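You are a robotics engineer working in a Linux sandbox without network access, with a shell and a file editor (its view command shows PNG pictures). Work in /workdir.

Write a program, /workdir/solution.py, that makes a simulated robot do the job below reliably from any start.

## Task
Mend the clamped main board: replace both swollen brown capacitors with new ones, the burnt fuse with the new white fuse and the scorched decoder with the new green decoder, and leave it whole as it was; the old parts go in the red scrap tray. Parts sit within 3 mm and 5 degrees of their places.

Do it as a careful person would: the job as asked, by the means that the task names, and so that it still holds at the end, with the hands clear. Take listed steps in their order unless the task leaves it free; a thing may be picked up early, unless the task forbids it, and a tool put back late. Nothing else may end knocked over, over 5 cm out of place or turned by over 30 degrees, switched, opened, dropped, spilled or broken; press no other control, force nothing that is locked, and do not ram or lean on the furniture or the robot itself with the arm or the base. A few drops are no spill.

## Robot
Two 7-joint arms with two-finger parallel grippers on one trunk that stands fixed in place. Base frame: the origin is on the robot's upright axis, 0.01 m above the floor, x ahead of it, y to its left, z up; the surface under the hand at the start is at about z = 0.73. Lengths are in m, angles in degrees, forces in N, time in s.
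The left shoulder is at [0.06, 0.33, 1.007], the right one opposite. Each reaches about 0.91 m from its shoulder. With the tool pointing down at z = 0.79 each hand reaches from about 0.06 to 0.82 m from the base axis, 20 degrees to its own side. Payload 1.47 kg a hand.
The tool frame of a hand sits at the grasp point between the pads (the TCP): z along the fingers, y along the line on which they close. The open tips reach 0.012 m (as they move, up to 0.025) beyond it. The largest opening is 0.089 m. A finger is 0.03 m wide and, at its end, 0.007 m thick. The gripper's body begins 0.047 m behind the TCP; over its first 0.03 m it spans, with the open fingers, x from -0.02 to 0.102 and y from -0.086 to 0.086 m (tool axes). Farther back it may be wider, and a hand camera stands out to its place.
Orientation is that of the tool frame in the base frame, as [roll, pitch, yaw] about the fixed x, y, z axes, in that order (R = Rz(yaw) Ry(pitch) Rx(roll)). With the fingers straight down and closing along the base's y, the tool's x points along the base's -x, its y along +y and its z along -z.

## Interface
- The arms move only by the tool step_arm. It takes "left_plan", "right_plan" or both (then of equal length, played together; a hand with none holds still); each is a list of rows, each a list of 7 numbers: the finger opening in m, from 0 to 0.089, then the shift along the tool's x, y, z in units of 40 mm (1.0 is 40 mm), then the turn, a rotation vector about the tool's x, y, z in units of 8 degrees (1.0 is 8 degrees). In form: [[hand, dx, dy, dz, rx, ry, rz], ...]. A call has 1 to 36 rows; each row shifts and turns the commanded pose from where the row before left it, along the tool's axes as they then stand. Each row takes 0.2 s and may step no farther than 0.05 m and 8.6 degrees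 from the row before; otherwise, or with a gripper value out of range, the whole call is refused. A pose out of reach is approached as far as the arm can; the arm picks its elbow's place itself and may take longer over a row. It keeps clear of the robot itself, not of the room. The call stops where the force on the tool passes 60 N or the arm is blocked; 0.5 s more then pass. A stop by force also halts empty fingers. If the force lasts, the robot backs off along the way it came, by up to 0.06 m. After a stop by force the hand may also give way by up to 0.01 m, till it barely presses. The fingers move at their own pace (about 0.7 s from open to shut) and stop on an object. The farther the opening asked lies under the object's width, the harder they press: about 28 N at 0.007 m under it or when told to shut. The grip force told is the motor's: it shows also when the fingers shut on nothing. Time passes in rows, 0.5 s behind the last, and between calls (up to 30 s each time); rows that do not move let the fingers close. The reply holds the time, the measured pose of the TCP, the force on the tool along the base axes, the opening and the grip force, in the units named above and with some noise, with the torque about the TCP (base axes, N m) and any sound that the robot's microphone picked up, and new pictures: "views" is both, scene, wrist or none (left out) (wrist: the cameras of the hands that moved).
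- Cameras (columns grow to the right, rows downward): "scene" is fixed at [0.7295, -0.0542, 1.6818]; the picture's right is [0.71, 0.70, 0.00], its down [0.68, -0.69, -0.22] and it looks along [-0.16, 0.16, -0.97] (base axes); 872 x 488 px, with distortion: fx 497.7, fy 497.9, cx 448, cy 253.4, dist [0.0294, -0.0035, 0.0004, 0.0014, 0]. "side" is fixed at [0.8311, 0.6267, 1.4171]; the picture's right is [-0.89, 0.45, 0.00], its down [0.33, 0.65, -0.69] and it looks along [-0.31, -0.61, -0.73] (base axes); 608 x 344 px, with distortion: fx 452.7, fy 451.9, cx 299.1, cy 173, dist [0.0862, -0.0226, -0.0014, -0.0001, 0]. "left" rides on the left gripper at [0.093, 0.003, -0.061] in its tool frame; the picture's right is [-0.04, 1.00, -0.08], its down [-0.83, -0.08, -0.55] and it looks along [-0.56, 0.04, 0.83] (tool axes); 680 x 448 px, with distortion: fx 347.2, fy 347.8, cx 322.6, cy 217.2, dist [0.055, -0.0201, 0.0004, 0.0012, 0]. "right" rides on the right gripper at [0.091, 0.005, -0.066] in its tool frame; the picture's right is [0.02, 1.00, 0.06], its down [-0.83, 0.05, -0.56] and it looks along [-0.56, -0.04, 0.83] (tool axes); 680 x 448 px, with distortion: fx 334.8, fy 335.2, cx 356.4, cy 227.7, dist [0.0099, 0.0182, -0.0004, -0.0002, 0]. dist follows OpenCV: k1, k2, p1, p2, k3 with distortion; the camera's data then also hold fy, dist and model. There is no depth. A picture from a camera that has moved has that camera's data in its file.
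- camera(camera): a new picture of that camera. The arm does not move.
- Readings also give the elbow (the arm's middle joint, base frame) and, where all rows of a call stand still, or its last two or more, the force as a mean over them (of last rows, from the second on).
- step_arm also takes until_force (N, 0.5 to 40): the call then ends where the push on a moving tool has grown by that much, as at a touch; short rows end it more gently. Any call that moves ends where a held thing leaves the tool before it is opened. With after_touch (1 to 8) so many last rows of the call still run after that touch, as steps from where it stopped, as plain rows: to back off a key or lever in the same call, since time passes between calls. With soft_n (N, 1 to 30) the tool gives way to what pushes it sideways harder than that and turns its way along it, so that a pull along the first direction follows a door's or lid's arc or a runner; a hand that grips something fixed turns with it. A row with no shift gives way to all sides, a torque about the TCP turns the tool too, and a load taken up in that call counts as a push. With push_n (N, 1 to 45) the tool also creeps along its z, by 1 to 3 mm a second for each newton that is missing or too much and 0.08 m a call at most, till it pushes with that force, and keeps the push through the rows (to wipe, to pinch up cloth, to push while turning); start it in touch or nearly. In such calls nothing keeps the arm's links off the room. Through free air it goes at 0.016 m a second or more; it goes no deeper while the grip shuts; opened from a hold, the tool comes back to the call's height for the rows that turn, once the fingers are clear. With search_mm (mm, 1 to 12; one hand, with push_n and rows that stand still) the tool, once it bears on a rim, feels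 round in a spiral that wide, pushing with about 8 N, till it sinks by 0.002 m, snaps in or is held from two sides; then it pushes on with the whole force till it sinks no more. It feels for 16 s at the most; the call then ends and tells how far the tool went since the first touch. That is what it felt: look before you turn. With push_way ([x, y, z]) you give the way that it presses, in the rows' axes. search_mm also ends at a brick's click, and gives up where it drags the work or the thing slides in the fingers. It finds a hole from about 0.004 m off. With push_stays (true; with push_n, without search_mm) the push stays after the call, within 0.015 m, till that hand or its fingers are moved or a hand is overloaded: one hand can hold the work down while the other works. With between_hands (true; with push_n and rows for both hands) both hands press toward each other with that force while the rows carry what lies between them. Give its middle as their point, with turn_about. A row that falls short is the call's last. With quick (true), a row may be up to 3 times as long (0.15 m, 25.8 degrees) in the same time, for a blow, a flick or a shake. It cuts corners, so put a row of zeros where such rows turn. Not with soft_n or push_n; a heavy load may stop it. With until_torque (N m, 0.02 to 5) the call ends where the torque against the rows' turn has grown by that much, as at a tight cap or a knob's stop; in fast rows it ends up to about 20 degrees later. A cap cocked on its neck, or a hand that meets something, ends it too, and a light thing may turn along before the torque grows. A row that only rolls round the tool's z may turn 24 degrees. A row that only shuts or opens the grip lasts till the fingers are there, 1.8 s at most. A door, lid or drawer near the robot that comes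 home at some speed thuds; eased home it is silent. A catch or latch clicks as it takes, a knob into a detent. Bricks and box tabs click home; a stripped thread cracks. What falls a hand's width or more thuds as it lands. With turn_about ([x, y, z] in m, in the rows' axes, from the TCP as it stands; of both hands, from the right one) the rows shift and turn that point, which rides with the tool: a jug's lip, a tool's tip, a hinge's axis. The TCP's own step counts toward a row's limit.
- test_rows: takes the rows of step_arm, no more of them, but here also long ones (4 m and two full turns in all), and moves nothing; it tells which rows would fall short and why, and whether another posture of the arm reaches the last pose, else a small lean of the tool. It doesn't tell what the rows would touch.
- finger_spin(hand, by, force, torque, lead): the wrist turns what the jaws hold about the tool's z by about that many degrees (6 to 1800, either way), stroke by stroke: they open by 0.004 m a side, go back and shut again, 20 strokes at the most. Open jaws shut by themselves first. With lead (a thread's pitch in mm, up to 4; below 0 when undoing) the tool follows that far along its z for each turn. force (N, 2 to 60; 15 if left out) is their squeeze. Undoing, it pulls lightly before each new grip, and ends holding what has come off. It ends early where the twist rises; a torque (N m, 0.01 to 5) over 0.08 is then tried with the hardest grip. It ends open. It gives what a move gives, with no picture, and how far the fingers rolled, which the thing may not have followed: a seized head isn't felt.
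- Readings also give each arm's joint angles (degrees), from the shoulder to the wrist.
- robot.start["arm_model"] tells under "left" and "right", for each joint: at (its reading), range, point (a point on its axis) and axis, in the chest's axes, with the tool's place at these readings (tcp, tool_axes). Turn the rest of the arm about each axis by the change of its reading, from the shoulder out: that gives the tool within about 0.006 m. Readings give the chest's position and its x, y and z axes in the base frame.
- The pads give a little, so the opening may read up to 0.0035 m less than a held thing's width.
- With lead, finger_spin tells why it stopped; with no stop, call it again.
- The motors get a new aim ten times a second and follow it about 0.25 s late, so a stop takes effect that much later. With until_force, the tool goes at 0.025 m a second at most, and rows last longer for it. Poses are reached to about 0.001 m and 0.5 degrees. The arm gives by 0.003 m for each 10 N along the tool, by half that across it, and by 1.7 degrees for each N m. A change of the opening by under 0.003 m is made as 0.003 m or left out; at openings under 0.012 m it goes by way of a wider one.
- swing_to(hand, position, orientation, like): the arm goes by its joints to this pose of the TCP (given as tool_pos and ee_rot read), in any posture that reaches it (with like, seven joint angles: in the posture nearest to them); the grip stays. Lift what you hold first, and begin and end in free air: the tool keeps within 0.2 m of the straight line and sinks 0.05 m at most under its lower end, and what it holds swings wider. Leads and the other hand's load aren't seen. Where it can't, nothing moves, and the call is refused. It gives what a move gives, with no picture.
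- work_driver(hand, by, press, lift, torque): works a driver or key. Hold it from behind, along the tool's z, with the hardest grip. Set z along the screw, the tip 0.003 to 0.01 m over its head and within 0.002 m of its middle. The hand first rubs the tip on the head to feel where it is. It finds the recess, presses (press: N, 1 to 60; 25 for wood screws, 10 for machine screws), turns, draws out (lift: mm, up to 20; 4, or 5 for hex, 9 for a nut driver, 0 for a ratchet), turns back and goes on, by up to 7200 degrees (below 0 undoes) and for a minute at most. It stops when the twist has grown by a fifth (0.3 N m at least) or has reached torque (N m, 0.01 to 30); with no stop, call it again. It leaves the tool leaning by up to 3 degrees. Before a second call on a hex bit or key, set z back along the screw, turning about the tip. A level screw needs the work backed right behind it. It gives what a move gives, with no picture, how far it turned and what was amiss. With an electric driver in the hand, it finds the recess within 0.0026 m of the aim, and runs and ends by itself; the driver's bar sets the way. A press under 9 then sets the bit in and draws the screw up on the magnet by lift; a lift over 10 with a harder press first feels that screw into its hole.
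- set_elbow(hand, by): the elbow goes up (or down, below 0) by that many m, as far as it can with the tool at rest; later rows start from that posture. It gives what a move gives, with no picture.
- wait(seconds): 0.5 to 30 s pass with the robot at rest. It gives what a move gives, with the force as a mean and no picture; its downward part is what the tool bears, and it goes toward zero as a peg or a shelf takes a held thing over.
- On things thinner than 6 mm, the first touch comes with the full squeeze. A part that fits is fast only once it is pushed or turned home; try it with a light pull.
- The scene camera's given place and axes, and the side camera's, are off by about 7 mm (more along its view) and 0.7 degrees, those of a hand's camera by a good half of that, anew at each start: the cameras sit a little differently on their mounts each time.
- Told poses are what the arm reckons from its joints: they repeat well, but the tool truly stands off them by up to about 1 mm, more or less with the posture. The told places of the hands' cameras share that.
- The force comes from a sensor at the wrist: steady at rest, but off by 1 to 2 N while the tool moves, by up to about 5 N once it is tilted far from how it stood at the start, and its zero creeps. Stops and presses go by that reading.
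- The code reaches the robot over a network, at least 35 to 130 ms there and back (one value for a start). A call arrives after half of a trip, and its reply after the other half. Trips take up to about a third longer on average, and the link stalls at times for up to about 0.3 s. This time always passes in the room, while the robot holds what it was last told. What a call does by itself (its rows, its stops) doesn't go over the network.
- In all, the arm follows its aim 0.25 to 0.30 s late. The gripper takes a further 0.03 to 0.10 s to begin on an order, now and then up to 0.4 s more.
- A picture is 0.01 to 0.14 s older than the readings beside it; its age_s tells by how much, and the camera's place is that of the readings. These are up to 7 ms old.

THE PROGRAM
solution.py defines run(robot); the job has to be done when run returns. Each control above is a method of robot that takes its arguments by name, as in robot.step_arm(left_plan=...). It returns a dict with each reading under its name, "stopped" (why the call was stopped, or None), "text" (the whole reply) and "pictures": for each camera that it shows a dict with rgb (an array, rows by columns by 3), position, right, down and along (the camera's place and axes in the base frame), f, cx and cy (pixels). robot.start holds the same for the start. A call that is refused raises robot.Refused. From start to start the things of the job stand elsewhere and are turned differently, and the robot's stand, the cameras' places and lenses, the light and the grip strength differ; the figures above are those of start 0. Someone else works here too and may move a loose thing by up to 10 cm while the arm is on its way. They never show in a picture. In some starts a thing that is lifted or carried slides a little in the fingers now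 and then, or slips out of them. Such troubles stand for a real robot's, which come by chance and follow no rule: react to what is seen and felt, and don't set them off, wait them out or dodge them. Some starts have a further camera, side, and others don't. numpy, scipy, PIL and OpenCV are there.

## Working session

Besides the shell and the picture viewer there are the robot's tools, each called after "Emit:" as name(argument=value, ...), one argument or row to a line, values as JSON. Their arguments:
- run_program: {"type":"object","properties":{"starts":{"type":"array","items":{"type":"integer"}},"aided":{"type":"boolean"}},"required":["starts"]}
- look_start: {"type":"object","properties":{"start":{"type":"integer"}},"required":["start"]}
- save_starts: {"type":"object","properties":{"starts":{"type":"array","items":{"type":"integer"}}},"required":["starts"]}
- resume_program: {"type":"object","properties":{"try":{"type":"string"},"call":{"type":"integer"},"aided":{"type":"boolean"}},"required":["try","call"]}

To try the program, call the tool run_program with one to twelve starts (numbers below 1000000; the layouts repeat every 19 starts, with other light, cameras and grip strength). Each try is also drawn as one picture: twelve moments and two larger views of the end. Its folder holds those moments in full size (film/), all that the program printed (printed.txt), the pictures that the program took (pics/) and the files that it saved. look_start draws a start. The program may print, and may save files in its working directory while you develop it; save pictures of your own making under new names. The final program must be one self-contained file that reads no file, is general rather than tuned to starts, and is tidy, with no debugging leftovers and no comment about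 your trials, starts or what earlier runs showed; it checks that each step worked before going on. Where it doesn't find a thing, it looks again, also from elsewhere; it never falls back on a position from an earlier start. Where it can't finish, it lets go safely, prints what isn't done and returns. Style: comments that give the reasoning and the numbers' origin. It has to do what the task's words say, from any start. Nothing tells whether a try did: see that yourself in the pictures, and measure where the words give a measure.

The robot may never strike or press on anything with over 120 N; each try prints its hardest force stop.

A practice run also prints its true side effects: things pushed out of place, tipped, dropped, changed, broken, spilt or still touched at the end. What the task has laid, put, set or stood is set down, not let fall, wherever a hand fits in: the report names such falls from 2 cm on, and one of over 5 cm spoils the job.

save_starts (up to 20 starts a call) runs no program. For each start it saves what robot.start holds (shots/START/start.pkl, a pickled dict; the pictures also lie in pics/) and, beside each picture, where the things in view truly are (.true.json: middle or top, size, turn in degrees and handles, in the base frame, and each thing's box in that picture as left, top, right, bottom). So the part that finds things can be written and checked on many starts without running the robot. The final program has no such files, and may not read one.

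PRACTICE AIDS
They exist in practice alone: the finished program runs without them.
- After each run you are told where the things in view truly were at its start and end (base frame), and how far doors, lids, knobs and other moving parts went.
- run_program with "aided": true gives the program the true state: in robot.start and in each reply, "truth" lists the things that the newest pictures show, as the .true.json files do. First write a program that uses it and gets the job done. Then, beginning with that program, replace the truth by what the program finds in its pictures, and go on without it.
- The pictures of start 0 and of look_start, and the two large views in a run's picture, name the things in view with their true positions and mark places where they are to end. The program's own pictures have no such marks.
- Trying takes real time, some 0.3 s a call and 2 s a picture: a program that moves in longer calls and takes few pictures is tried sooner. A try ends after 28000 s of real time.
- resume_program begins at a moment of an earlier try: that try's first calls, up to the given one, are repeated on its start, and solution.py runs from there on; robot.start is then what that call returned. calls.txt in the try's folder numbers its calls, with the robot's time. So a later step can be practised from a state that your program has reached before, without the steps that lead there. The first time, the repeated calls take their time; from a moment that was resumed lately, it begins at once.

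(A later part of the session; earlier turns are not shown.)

Emit:
run_program(
  starts=[100,101,102,103,104,105,106,107],
)

```text
start 100: the program ran to its end; ended at 996 s after 674 calls; force stops 1, the hardest at 60 N; side effects: none; picture: runs/026_start100/film.png
truly, at the start (base frame, m): clamped main board middle [0.604, -0.097, 0.769], turned -87.0 degrees; new blue capacitor middle [0.702, 0.081, 0.761], turned 175.0 degrees; new blue capacitor middle [0.757, 0.146, 0.754], turned 167.0 degrees; new white fuse middle [0.56, 0.212, 0.754], turned -111.0 degrees; new green decoder middle [0.542, 0.102, 0.755], turned 58.0 degrees; tin shield cover middle [0.623, -0.142, 0.792], turned -87.0 degrees; swollen brown capacitor middle [0.574, -0.036, 0.793], turned -87.0 degrees; swollen brown capacitor middle [0.629, -0.033, 0.793], turned -87.0 degrees; burnt fuse middle [0.568, -0.097, 0.784], turned -87.0 degrees; red scrap tray top [0.606, -0.297, 0.755], turned -94.0 degrees; red scrap tray middle [0.606, -0.297, 0.766], turned -94.0 degrees; slate work mat middle [0.601, -0.062, 0.752], turned -95.0 degrees
truly, at the end (base frame, m): clamped main board middle [0.604, -0.096, 0.769], turned -87.0 degrees; new blue capacitor middle [0.629, -0.032, 0.793], turned -87.0 degrees; new blue capacitor middle [0.574, -0.035, 0.793], turned -87.0 degrees; new white fuse middle [0.568, -0.096, 0.784], turned -87.0 degrees; new green decoder middle [0.623, -0.141, 0.79], turned -88.0 degrees; tin shield cover middle [0.623, -0.141, 0.792], turned -87.0 degrees; swollen brown capacitor middle [0.587, -0.263, 0.766], turned 38.0 degrees; swollen brown capacitor middle [0.609, -0.296, 0.772], turned -67.0 degrees; burnt fuse middle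 [0.559, -0.322, 0.758], turned -111.0 degrees; scorched decoder middle [0.589, -0.327, 0.759], turned -83.0 degrees; red scrap tray top [0.606, -0.297, 0.755], turned -94.0 degrees; blue cloth middle [0.545, -0.557, 0.764], its own corners [[0.671, -0.613, 0.744], [0.631, -0.535, 0.744], [0.485, -0.49, 0.744], [0.409, -0.629, 0.765]], 28% lying open; red scrap tray middle [0.606, -0.297, 0.766], turned -94.0 degrees
The board is mended.

start 101: the program ran to its end; ended at 911 s after 626 calls; force stops 0; side effects: none; picture: runs/026_start101/film.png
truly, at the start (base frame, m): clamped main board middle [0.589, -0.15, 0.772], turned -88.0 degrees; new blue capacitor middle [0.716, 0.013, 0.756], turned -117.0 degrees; new blue capacitor middle [0.764, -0.207, 0.756], turned -4.0 degrees; new white fuse middle [0.558, 0.155, 0.756], turned -27.0 degrees; new green decoder middle [0.455, -0.006, 0.749], turned -113.0 degrees; tin shield cover middle [0.608, -0.197, 0.796], turned -88.0 degrees; swollen brown capacitor middle [0.559, -0.086, 0.797], turned -88.0 degrees; swollen brown capacitor middle [0.616, -0.084, 0.797], turned -88.0 degrees; burnt fuse middle [0.551, -0.149, 0.788], turned -88.0 degrees; red scrap tray top [0.597, -0.356, 0.757], turned -92.0 degrees; slate work mat middle [0.581, -0.113, 0.755], turned -92.0 degrees; red scrap tray middle [0.597, -0.356, 0.767], turned -92.0 degrees
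truly, at the end (base frame, m): clamped main board middle [0.588, -0.149, 0.772], turned -88.0 degrees; new blue capacitor middle [0.558, -0.085, 0.797], turned -89.0 degrees; new blue capacitor middle [0.615, -0.083, 0.797], turned -88.0 degrees; new white fuse middle [0.551, -0.149, 0.788], turned -88.0 degrees; new green decoder middle [0.608, -0.196, 0.794], turned -87.0 degrees; tin shield cover middle [0.608, -0.196, 0.796], turned -88.0 degrees; swollen brown capacitor middle [0.614, -0.307, 0.768], turned 74.0 degrees; swollen brown capacitor middle [0.571, -0.356, 0.768], turned -76.0 degrees; burnt fuse middle [0.614, -0.385, 0.76], turned -88.0 degrees; scorched decoder middle [0.626, -0.341, 0.761], turned -68.0 degrees; red scrap tray top [0.597, -0.356, 0.757], turned -92.0 degrees; red scrap tray middle [0.597, -0.356, 0.767], turned -92.0 degrees; blue cloth middle [0.537, -0.622, 0.766], its own corners [[0.665, -0.676, 0.746], [0.623, -0.599, 0.746], [0.476, -0.557, 0.746], [0.403, -0.698, 0.768]], 28% lying open; slate work mat middle [0.581, -0.113, 0.755], turned -92.0 degrees
The board is mended.

start 102: the program ran to its end; ended at 981 s after 674 calls; force stops 0; side effects: none; picture: runs/026_start102/film.png
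truly, at the start (base frame, m): clamped main board middle [0.647, -0.039, 0.767], turned -87.0 degrees; new blue capacitor middle [0.708, 0.095, 0.759], turned -3.0 degrees; new blue capacitor middle [0.811, 0.221, 0.751], turned -46.0 degrees; new white fuse middle [0.629, 0.293, 0.751], turned -122.0 degrees; new green decoder middle [0.599, 0.203, 0.752], turned -40.0 degrees; tin shield cover middle [0.668, -0.085, 0.791], turned -87.0 degrees; swollen brown capacitor middle [0.616, 0.024, 0.792], turned -87.0 degrees; swollen brown capacitor middle [0.673, 0.027, 0.792], turned -87.0 degrees; burnt fuse middle [0.61, -0.039, 0.783], turned -87.0 degrees; red scrap tray top [0.684, -0.239, 0.752], turned -90.0 degrees; slate work mat middle [0.66, 0.002, 0.75], turned -90.0 degrees; red scrap tray middle [0.684, -0.239, 0.762], turned -90.0 degrees
truly, at the end (base frame, m): clamped main board middle [0.647, -0.039, 0.767], turned -87.0 degrees; new blue capacitor middle [0.673, 0.027, 0.792], turned -87.0 degrees; new blue capacitor middle [0.616, 0.024, 0.792], turned -87.0 degrees; new white fuse middle [0.61, -0.039, 0.783], turned 93.0 degrees; new green decoder middle [0.667, -0.085, 0.789], turned -87.0 degrees; tin shield cover middle [0.667, -0.085, 0.791], turned -87.0 degrees; swollen brown capacitor middle [0.652, -0.225, 0.763], turned -106.0 degrees; swollen brown capacitor middle [0.704, -0.256, 0.763], turned -129.0 degrees; burnt fuse middle [0.682, -0.186, 0.755], turned -177.0 degrees; scorched decoder middle [0.685, -0.216, 0.756], turned -84.0 degrees; red scrap tray top [0.684, -0.239, 0.752], turned -90.0 degrees; blue cloth middle [0.634, -0.509, 0.761], its own corners [[0.763, -0.558, 0.741], [0.719, -0.483, 0.741], [0.57, -0.446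, 0.741], [0.503, -0.589, 0.762]], 28% lying open; red scrap tray middle [0.684, -0.239, 0.762], turned -90.0 degrees
The board is mended.

start 103: the program ran to its end; ended at 956 s after 641 calls; force stops 0; side effects: none; picture: runs/026_start103/film.png
truly, at the start (base frame, m): clamped main board middle [0.646, -0.008, 0.761], turned -80.0 degrees; new blue capacitor middle [0.794, 0.256, 0.746], turned 130.0 degrees; new blue capacitor middle [0.716, 0.169, 0.753], turned 129.0 degrees; new white fuse middle [0.556, 0.326, 0.746], turned -64.0 degrees; new green decoder middle [0.551, 0.102, 0.747], turned -10.0 degrees; tin shield cover middle [0.67, -0.049, 0.783], turned -80.0 degrees; swollen brown capacitor middle [0.609, 0.047, 0.785], turned -80.0 degrees; swollen brown capacitor middle [0.662, 0.057, 0.785], turned -80.0 degrees; burnt fuse middle [0.611, -0.013, 0.776], turned -80.0 degrees; red scrap tray top [0.677, -0.196, 0.747], turned -89.0 degrees; slate work mat middle [0.649, 0.032, 0.745], turned -89.0 degrees; red scrap tray middle [0.677, -0.196, 0.758], turned -89.0 degrees
truly, at the end (base frame, m): clamped main board middle [0.645, -0.008, 0.761], turned -80.0 degrees; new blue capacitor middle [0.609, 0.048, 0.785], turned -80.0 degrees; new blue capacitor middle [0.662, 0.058, 0.785], turned -80.0 degrees; new white fuse middle [0.61, -0.012, 0.776], turned -80.0 degrees; new green decoder middle [0.67, -0.049, 0.781], turned -79.0 degrees; tin shield cover middle [0.67, -0.049, 0.783], turned -80.0 degrees; swollen brown capacitor middle [0.697, -0.213, 0.757], turned -40.0 degrees; swollen brown capacitor middle [0.663, -0.181, 0.757], turned -133.0 degrees; burnt fuse middle [0.653, -0.199, 0.75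], turned -171.0 degrees; scorched decoder middle [0.667, -0.236, 0.751], turned -73.0 degrees; red scrap tray top [0.677, -0.196, 0.747], turned -89.0 degrees; blue cloth middle [0.636, -0.479, 0.757], its own corners [[0.767, -0.525, 0.736], [0.72, -0.451, 0.736], [0.571, -0.418, 0.736], [0.507, -0.563, 0.758]], 28% lying open; red scrap tray middle [0.677, -0.196, 0.758], turned -89.0 degrees
The board is mended.

start 104: the program ran to its end; ended at 985 s after 639 calls; force stops 0; side effects: none; picture: runs/026_start104/film.png
truly, at the start (base frame, m): clamped main board middle [0.639, 0.013, 0.758], turned -106.0 degrees; new blue capacitor middle [0.804, 0.285, 0.742], turned 97.0 degrees; new blue capacitor middle [0.736, 0.165, 0.75], turned 95.0 degrees; new white fuse middle [0.617, 0.268, 0.742], turned -137.0 degrees; new green decoder middle [0.593, 0.224, 0.743], turned 170.0 degrees; tin shield cover middle [0.644, -0.037, 0.782], turned -106.0 degrees; swollen brown capacitor middle [0.631, 0.083, 0.783], turned -106.0 degrees; swollen brown capacitor middle [0.685, 0.067, 0.783], turned -106.0 degrees; burnt fuse middle [0.604, 0.025, 0.773], turned -106.0 degrees; red scrap tray top [0.642, -0.209, 0.743], turned -97.0 degrees; red scrap tray middle [0.642, -0.209, 0.752], turned -97.0 degrees; slate work mat middle [0.646, 0.032, 0.741], turned -97.0 degrees; blue cloth middle [0.562, -0.473, 0.752], its own corners [[0.685, -0.536, 0.732], [0.649, -0.456, 0.732], [0.506, -0.403, 0.732], [0.422, -0.537, 0.753]], 28% lying open
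truly, at the end (base frame, m): clamped main board middle [0.639, 0.013, 0.758], turned -106.0 degrees; new blue capacitor middle [0.63, 0.083, 0.784], turned -105.0 degrees; new blue capacitor middle [0.685, 0.068, 0.784], turned -105.0 degrees; new white fuse middle [0.604, 0.025, 0.773], turned -106.0 degrees; new green decoder middle [0.643, -0.037, 0.779], turned -105.0 degrees; tin shield cover middle [0.643, -0.037, 0.782], turned -105.0 degrees; swollen brown capacitor middle [0.672, -0.217, 0.754], turned -68.0 degrees; swollen brown capacitor middle [0.624, -0.188, 0.754], turned -139.0 degrees; burnt fuse middle [0.623, -0.232, 0.746], turned -100.0 degrees; scorched decoder middle [0.63, -0.23, 0.757], turned -86.0 degrees; red scrap tray top [0.642, -0.209, 0.743], turned -97.0 degrees; blue cloth middle [0.562, -0.473, 0.752], its own corners [[0.685, -0.536, 0.732], [0.649, -0.456, 0.732], [0.506, -0.403, 0.732], [0.422, -0.537, 0.753]], 28% lying open; red scrap tray middle [0.642, -0.209, 0.752], turned -97.0 degrees
Trouble: the right hand missed the shield cover
The board is mended.

start 105: the program ran to its end; ended at 961 s after 611 calls; force stops 0; side effects: none; picture: runs/026_start105/film.png
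truly, at the start (base frame, m): clamped main board middle [0.67, 0.0, 0.766], turned -89.0 degrees; new blue capacitor middle [0.8, 0.006, 0.75], turned 88.0 degrees; new blue capacitor middle [0.729, 0.159, 0.758], turned -174.0 degrees; new white fuse middle [0.777, 0.303, 0.75], turned 101.0 degrees; new green decoder middle [0.629, 0.237, 0.751], turned 62.0 degrees; tin shield cover middle [0.688, -0.046, 0.79], turned -89.0 degrees; swollen brown capacitor middle [0.641, 0.064, 0.791], turned -89.0 degrees; swollen brown capacitor middle [0.697, 0.065, 0.791], turned -89.0 degrees; burnt fuse middle [0.632, 0.001, 0.781], turned -89.0 degrees; red scrap tray top [0.675, -0.238, 0.752], turned -96.0 degrees; slate work mat middle [0.675, 0.002, 0.749], turned -96.0 degrees; red scrap tray middle [0.675, -0.238, 0.762], turned -96.0 degrees
truly, at the end (base frame, m): clamped main board middle [0.669, 0.0, 0.766], turned -89.0 degrees; new blue capacitor middle [0.697, 0.065, 0.791], turned -89.0 degrees; new blue capacitor middle [0.64, 0.064, 0.791], turned -89.0 degrees; new white fuse middle [0.634, 0.002, 0.787], turned 91.0 degrees; new green decoder middle [0.687, -0.046, 0.787], turned -89.0 degrees; tin shield cover middle [0.687, -0.046, 0.79], turned -89.0 degrees; swollen brown capacitor middle [0.698, -0.247, 0.769], turned -128.0 degrees; swollen brown capacitor middle [0.653, -0.233, 0.762], turned -101.0 degrees; burnt fuse middle [0.632, 0.002, 0.781], turned -89.0 degrees; scorched decoder middle [0.662, -0.272, 0.755], turned -89.0 degrees; red scrap tray top [0.675, -0.238, 0.752], turned -96.0 degrees; blue cloth middle [0.6, -0.505, 0.757], its own corners [[0.725, -0.566, 0.74], [0.687, -0.486, 0.74], [0.539, -0.432, 0.74], [0.458,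 -0.578, 0.747]], 29% lying open; red scrap tray middle [0.675, -0.238, 0.762], turned -96.0 degrees
Trouble: the burnt fuse has slipped away
Trouble: no burnt fuse was found
Trouble: no burnt fuse was found
Trouble: no burnt fuse was found
Trouble: the fingers met something beside the burnt fuse
Not done: scrapping the burnt fuse

start 106: the program ran to its end; ended at 1167 s after 769 calls; force stops 0; side effects: none; picture: runs/026_start106/film.png
truly, at the start (base frame, m): clamped main board middle [0.643, 0.05, 0.766], turned -84.0 degrees; new blue capacitor middle [0.713, 0.208, 0.758], turned 8.0 degrees; new blue capacitor middle [0.737, 0.073, 0.758], turned 139.0 degrees; new white fuse middle [0.633, 0.348, 0.75], turned -54.0 degrees; new green decoder middle [0.538, 0.032, 0.749], turned 136.0 degrees; tin shield cover middle [0.665, 0.005, 0.79], turned -84.0 degrees; swollen brown capacitor middle [0.61, 0.111, 0.791], turned -84.0 degrees; swollen brown capacitor middle [0.666, 0.117, 0.791], turned -84.0 degrees; burnt fuse middle [0.606, 0.048, 0.781], turned -84.0 degrees; red scrap tray top [0.679, -0.177, 0.752], turned -88.0 degrees; slate work mat middle [0.647, 0.062, 0.749], turned -88.0 degrees
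truly, at the end (base frame, m): clamped main board middle [0.644, 0.05, 0.766], turned -85.0 degrees; new blue capacitor middle [0.61, 0.112, 0.791], turned -85.0 degrees; new blue capacitor middle [0.667, 0.117, 0.791], turned -85.0 degrees; new white fuse middle [0.609, 0.05, 0.787], turned -85.0 degrees; new green decoder middle [0.666, 0.005, 0.787], turned -84.0 degrees; tin shield cover middle [0.666, 0.005, 0.79], turned -85.0 degrees; swollen brown capacitor middle [0.682, -0.18, 0.762], turned -149.0 degrees; swollen brown capacitor middle [0.651, -0.162, 0.762], turned -120.0 degrees; burnt fuse middle [0.606, 0.049, 0.781], turned -84.0 degrees; scorched decoder middle [0.647, -0.214, 0.756], turned -86.0 degrees; red scrap tray top [0.678, -0.179, 0.752], turned -88.0 degrees; blue cloth middle [0.667, -0.453, 0.76], its own corners [[0.8, -0.49, 0.74], [0.749, -0.419, 0.74], [0.598, -0.396, 0.74], [0.543, -0.544, 0.762]], 28% lying open; red scrap tray middle [0.678, -0.179, 0.762], turned -88.0 degrees
Trouble: the right arm did not get there (stopped in row 1 (right hand): the arm was blocked; the commanded pose is now the measured one)
Trouble: the burnt fuse has slipped away
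Trouble: no burnt fuse was found
Trouble: no burnt fuse was found
Trouble: no burnt fuse was found
Trouble: no burnt fuse was found
Not done: scrapping the burnt fuse

start 107: the program ran to its end; ended at 1051 s after 737 calls; force stops 1, the hardest at 60 N; side effects: none; picture: runs/026_start107/film.png
truly, at the start (base frame, m): clamped main board middle [0.616, -0.043, 0.765], turned -86.0 degrees; new blue capacitor middle [0.736, -0.135, 0.757], turned 153.0 degrees; new blue capacitor middle [0.71, 0.089, 0.757], turned -169.0 degrees; new white fuse middle [0.733, 0.238, 0.742], turned -167.0 degrees; new green decoder middle [0.492, 0.122, 0.743], turned 168.0 degrees; tin shield cover middle [0.636, -0.087, 0.787], turned -86.0 degrees; swollen brown capacitor middle [0.586, 0.017, 0.789], turned -86.0 degrees; swollen brown capacitor middle [0.64, 0.02, 0.789], turned -86.0 degrees; burnt fuse middle [0.581, -0.044, 0.78], turned -86.0 degrees; red scrap tray top [0.677, -0.29, 0.751], turned -86.0 degrees; slate work mat middle [0.639, -0.062, 0.748], turned -86.0 degrees; red scrap tray middle [0.677, -0.29, 0.761], turned -86.0 degrees
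truly, at the end (base frame, m): clamped main board middle [0.616, -0.043, 0.765], turned -86.0 degrees; new blue capacitor middle [0.64, 0.021, 0.789], turned -86.0 degrees; new blue capacitor middle [0.586, 0.017, 0.789], turned -86.0 degrees; new white fuse middle [0.58, -0.043, 0.78], turned 94.0 degrees; new green decoder middle [0.636, -0.087, 0.785], turned -86.0 degrees; tin shield cover middle [0.636, -0.087, 0.787], turned -86.0 degrees; swollen brown capacitor middle [0.707, -0.272, 0.761], turned -93.0 degrees; swollen brown capacitor middle [0.712, -0.318, 0.761], turned 87.0 degrees; burnt fuse middle [0.674, -0.271, 0.754], turned 173.0 degrees; scorched decoder middle [0.657, -0.319, 0.755], turned -87.0 degrees; red scrap tray top [0.677, -0.29, 0.751], turned -86.0 degrees; red scrap tray middle [0.677, -0.29, 0.761], turned -86.0 degrees; blue cloth middle [0.649, -0.573, 0.76], its own corners [[0.781, -0.613, 0.74], [0.731, -0.541, 0.74], [0.581, -0.515, 0.74], [0.523, -0.662, 0.761]], 28% lying open
Trouble: the right hand missed the new fuse
The board is mended.
```

```bash
cd /workdir; ls; wc src/*.py; cat src/c_arm.py
```

```text
build.sh
dev
dump.py
ev
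lg
pics
runs
sec
shots
solution.py
src
start0
   180    947   6571 src/a_geometry.py
   311   2197  16080 src/b1_vision.py
   268   2208  15243 src/b2_parts.py
   135   1023   7976 src/b3_bench.py
   259   1683  13353 src/c_arm.py
   880   6031  49314 src/d_job.py
  2033  14089 108537 total


# ---------------------------------------------------------------- the arms

class Slipped(Failed):
    """A part of this kind has got away at pose t."""

    def __init__(self, kind, t):
        super().__init__("the %s has slipped away" % kind.name)
        self.kind, self.t = kind, t


class NoWay(Failed):
    """The robot refused a move."""


class Arm:
    """One arm: its kinematics, its readings, its plain moves and its feeling for forces."""

    FLANGE = 0.097      # from the wrist's last bend to the flange
    RADIUS = 0.05       # of the links
    PLAIN_FORCE = 27

    def __init__(self, robot, name, heard):
        self.robot, self.name = robot, name
        self.heard = heard                      # the sounds since they were last cleared; both arms share them
        self.side = 1 if name == "left" else -1
        model = robot.start["arm_model"][name]
        chest = pose(np.array(robot.start["chest axes"]).T, robot.start["chest position"])
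        self.zero, self.limits = np.array(model["at"]), np.array(model["range"])
        self.pivots, self.axes = apply(chest, model["point"]), unit(np.array(model["axis"]) @ chest[:3, :3].T)
        self.tool = chest @ pose(np.array(model["tool_axes"]).T, model["tcp"])
        self.shoulder = self.pivots[0]
        self.load, self.held = None, None       # the kind of part in the hand, and its pose in the tool's frame
        self.level = None                       # the hand's attitude when it took the part
        self.read(robot.start)
        self.aim, self.grip, self.tare = self.at, min(self.width, OPEN), self.force
        self.eye = inverse(self.at) @ View(robot.start["pictures"][name]).t
        self.eye_correction = np.zeros(6)

    def read(self, reply):
        rotation = Rotation.from_euler("xyz", reply[self.name + "_ee_rot"], degrees=True).as_matrix()
        self.at = pose(rotation, reply[self.name + "_tool_pos"])
        self.force = np.array(reply[self.name + "_force"])
        self.width = reply[self.name + "_grip_width"]
        self.joints = np.array(reply[self.name + "_joint angles"])
        self.heard.update(sound for sound in ("pop", "snap") if sound in str(reply.get("heard")))

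    def forward(self, joints):
        """The tool's pose, and each joint's pivot and axis, at these joint angles."""
        t, pivots, axes = pose(), [], []
        for pivot, axis, angle in zip(self.pivots, self.axes, joints - self.zero):
            pivots.append(t[:3, :3] @ pivot + t[:3, 3])
            axes.append(t[:3, :3] @ axis)
            step = turn(axis, angle)
            step[:3, 3] = pivot - step[:3, :3] @ pivot
            t = t @ step
        return t @ self.tool, np.array(pivots), np.array(axes)

    def bones(self, joints):
        """The tool's pose, and points along the middle of the links from the elbow to the flange."""
        t, pivots, axes = self.forward(joints)
        corners = (pivots[2], pivots[3], pivots[4] - axes[4] * (axes[4] @ (pivots[4] - pivots[3])), pivots[4],
                   pivots[6] - self.FLANGE * t[:3, 2], pivots[6])
        return t, np.vstack([np.linspace(a, b, n) for a, b, n in zip(corners, corners[1:], (2, 2, 9, 2, 3))])

    def solve(self, target, joints):
        """Joint angles for a pose by damped least squares, or None. Joint 3, which swivels the
        elbow, keeps its angle. A radian weighs as much as 0.3 m, about the hand's length."""
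        joints = np.array(joints, float)
        for _ in range(25):
            t, pivots, axes = self.forward(joints)
            miss = np.r_[target[:3, 3] - t[:3, 3], 0.3 * t[:3, :3] @ np.radians(turn_between(t, target))]
            if np.linalg.norm(miss) < MM:
                joints[6] = (joints[6] + 180) % 360 - 180
                return joints
            jacobian = np.vstack([np.cross(axes, t[:3, 3] - pivots).T, 0.3 * axes.T])
            jacobian[:, 2] = 0
            step = np.degrees(jacobian.T @ np.linalg.solve(jacobian @ jacobian.T + 1e-4 * np.eye(6), miss))
            joints += step * min(1, 30 / np.abs(step[:6]).max())
            joints[:6] = np.clip(joints[:6], *self.limits[:6].T)
        return None

    def at_ease(self, joints):
        """Whether short moves are possible all round: every joint 15 degrees off its limits, and the
        elbow neither straight (23 degrees) nor so folded that the hand nears the upper arm (165)."""
        return (joints is not None and 50 < joints[3] < 154
                and np.all((joints > self.limits[:, 0] + 15) & (joints < self.limits[:, 1] - 15)))

    def posture(self, target):
        """An easy posture for a pose, or None. The elbow is up, or swivelled a little if that keeps
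        the forearm from rolling over, which would make a wide swing of the way there."""
        wrist = apply(target @ inverse(self.tool), self.pivots[6]) - self.FLANGE * target[:3, 2] - self.shoulder
        if not 0.22 < np.linalg.norm(wrist) < 0.72:     # upper arm 0.298 + forearm 0.351 + wrist offset 0.076
            return None
        for swivel, bend in itertools.product((0, 30, -30), (50, -50)):
            guess = [-self.side * (heading(wrist) + swivel), 30, self.side * swivel, 100, 0, bend, 0]
            joints = self.solve(target, guess)
            if self.at_ease(joints) and abs(joints[4]) < 100:
                return joints
        return None

    def reaches(self, target):
        return self.posture(target) is not None

    def strain(self, target):
        """A cost for a pose: 1 with the camera turned to the shoulder, at full stretch or folded up."""
        wrist = apply(target, -0.28 * Z) - self.shoulder
        return (1 - unit(wrist[:2]) @ target[:2, 0]) / 2 + ramp(abs(np.linalg.norm(wrist) - 0.51), 0.09, 0.22)

    def rows(self, targets, step):
        """Rows along straight lines through the targets, within the limits of a row."""
        rows, last = [], self.aim
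        for target in targets:
            way, spin = target[:3, 3] - last[:3, 3], turn_between(last, target)
            count = int(max(1, np.ceil(np.linalg.norm(way) / step - 1e-6), np.ceil(np.linalg.norm(spin) / 8)))
            for i in range(count):
                axes = blend(last, target, i / count)[:3, :3]
                rows.append([float(v) for v in (self.grip, *(way @ axes / count / 0.04), *(spin / count / 8))])
            last = target
        return rows

    def order(self, control, **arguments):
        """Make a call, take its readings, and give the reason why it was stopped, if it was."""
        try:
            reply = control(**arguments)
        except self.robot.Refused as refusal:
            raise NoWay("a move of the %s arm was refused (%s)" % (self.name, refusal))
        self.read(reply)
        stopped = reply["stopped"] or ""
        if self.load and (self.width < 2 * MM or "left the tool" in stopped):
            lost, self.load, self.aim = self.load, None, self.at
            raise Slipped(lost, self.at @ self.held)
        return stopped

    def move(self, *targets, step=0.03, loaded=False, **options):
        """Go through the targets on straight lines. True if a touch (until_force) ended the move."""
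        rows = self.rows(targets, step)
        for first in range(0, len(rows), 36):
            stopped = self.order(self.robot.step_arm, **{self.name + "_plan": rows[first:first + 36]}, **options)
            if stopped:
                break
        distance, angle = apart(self.at, targets[-1])
        short = not loaded and (distance > (8 + np.linalg.norm(self.force)) * MM or angle > 6)
        self.aim = self.at if stopped or short else targets[-1]
        touched = "as much as was asked" in stopped
        if (stopped or short) and not touched:
            raise Failed("the %s arm did not get there (%s)" % (self.name, stopped or "out of reach"))
        return touched

    def move_by(self, way, **options):
        return self.move(shift(way) @ self.aim, **options)

    def swing(self, target, joints, halvings=3):
        """Go to a pose by the joints. A swing that the robot refuses is made in halves, and a short
        piece that it still refuses on a straight line."""
        angles = Rotation.from_matrix(target[:3, :3]).as_euler("xyz", degrees=True)
        try:
            stopped = self.order(self.robot.swing_to, hand=self.name, position=target[:3, 3].tolist(),
                                 orientation=angles.tolist(), like=joints.tolist())
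        except NoWay:
            if not halvings:
                self.move(target)
                return
            middle = (self.joints + joints) / 2
            self.swing(self.forward(middle)[0], middle, halvings - 1)
            self.swing(target, joints, halvings - 1)
            return
        self.aim = self.at if stopped else target
        if stopped:
            raise Failed("the %s arm was stopped (%s)" % (self.name, stopped))

    def settle(self, target):
        """Go to a pose exactly. Friction in the joints leaves a plain move a millimetre short; a
        shake that dies away frees them. What error is left is halved, lest it be overcorrected."""
        shake = (0, 1.6, 1.6, -1.2, -1.2, 0.9, 0.9, -0.6, -0.6, 0.3, 0.3, 0)
        for _ in range(4):
            self.move(*[shift(np.full(3, off * MM)) @ target for off in shake], step=0.012)
            error = np.linalg.norm((self.at[:3, 3] - target[:3, 3]) * [1, 1, 0.4])
            if error < 0.5 * MM and apart(self.at, target)[1] < 0.7:
                return
            self.aim = blend(target, self.at, 0.5 if error < 2 * MM else 0.9)

        self.load, self.grip = None, float(min(opening, OPEN))
        self.move(self.aim)

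    def close_on(self, kind, t, width):
        """Shut the fingers on a part at pose t. The pads may give by 3.5 mm."""
        opening, self.tare = self.grip, self.force
        self.set_grip(0)
        if abs(self.width - width) > 3.5 * MM:
            self.set_grip(opening)
            raise Failed("the %s hand missed the %s" % (self.name, kind.name))
        self.load, self.held, self.level = kind, inverse(self.at) @ t, self.at
        self.held[1, 3] = 0      # the pads centre it

    def touch(self, way):
        """Feel along a way at 10 mm/s; True if something is met. 3 N is just above the error of
        the force while the tool moves."""
        self.tare = self.force
        return self.move_by(way, step=2 * MM, until_force=3)

    def pressure(self):
        return self.force[2] - self.tare[2]

    def give(self):
        """How far the tool yields to a force: 0.7 mm/N, and as the arm turns about its shoulder,
        0.4 mm/N more at right angles to it."""
        out = unit((self.at[:3, 3] - self.shoulder) * [1, 1, 0])
        return (0.7 * np.eye(3) + 0.4 * (np.outer(out, Z) + np.outer(Z, out))) * MM

    def bear(self, force):
        """In touch, press down with that force (or pull, below 0) and not sideways."""
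        self.move_by(0.9 * self.give() @ (self.force - self.tare - force * Z), loaded=True)

    def press(self, force):
        """Bear down harder. From 27 N on the tool lags so far behind a plain move that the arm soon
        counts as blocked, so there the robot's own push does it, along the way that the arm has given."""
        if force < self.PLAIN_FORCE:
            self.bear(force)
            return
        lag, before = self.aim[:3, 3] - self.at[:3, 3], max(self.pressure(), 10)
        stopped = self.order(self.robot.step_arm, **{self.name + "_plan": self.rows([self.aim] * 8, 1)},
                             push_n=float(np.clip(-force * unit(lag)[2], 1, 45)),
                             push_way=(unit(lag) @ self.aim[:3, :3]).tolist())
        self.aim = self.at if stopped else shift(lag * self.pressure() / before) @ self.at

    def push_in(self, home, most, sink, catches_above=1.0):
        """In touch, press down by 2 N more at a time, until there is a snap, the force is at its most or
        the tool has sunk so far under its home. It is steered to stay over that place, lest it push
        the part over, but yields to what guides the part. Only half of the arm's sideways give is
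        allowed for, as the part may give instead. While it may be caught on a rim, it is wiggled."""
        for step in range(26):
            height = self.at[2, 3] - home[2]
            if "snap" in self.heard or self.pressure() > most or height < -sink:
                break
            if self.pressure() > self.PLAIN_FORCE - 2:
                self.press(self.pressure() + 6)
                continue
            steer = 0.7 * (home - self.at[:3, 3]) + 0.25 * MM * (self.force - self.tare) - 1.1 * self.give() @ Z
            self.move_by([*steer[:2], -1.6 * MM], loaded=True)
            if step % 5 == 1 and height > catches_above:
                self.wiggle()
        self.relax()

    def relax(self):
        """Take the force off, as far as it can be felt."""
        for _ in range(4):
            self.bear(0)
            if np.linalg.norm(self.force - self.tare) < 2.5:
                break
        self.aim = self.at

    def wiggle(self):
        """In touch, circle twice by a millimetre, so that friction lets prongs slide into their slots."""
        circle = [shift(apply(turn(Z, angle), MM * X)) @ self.aim for angle in range(0, 720, 60)]
        self.move(*circle, self.aim, loaded=True)
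```

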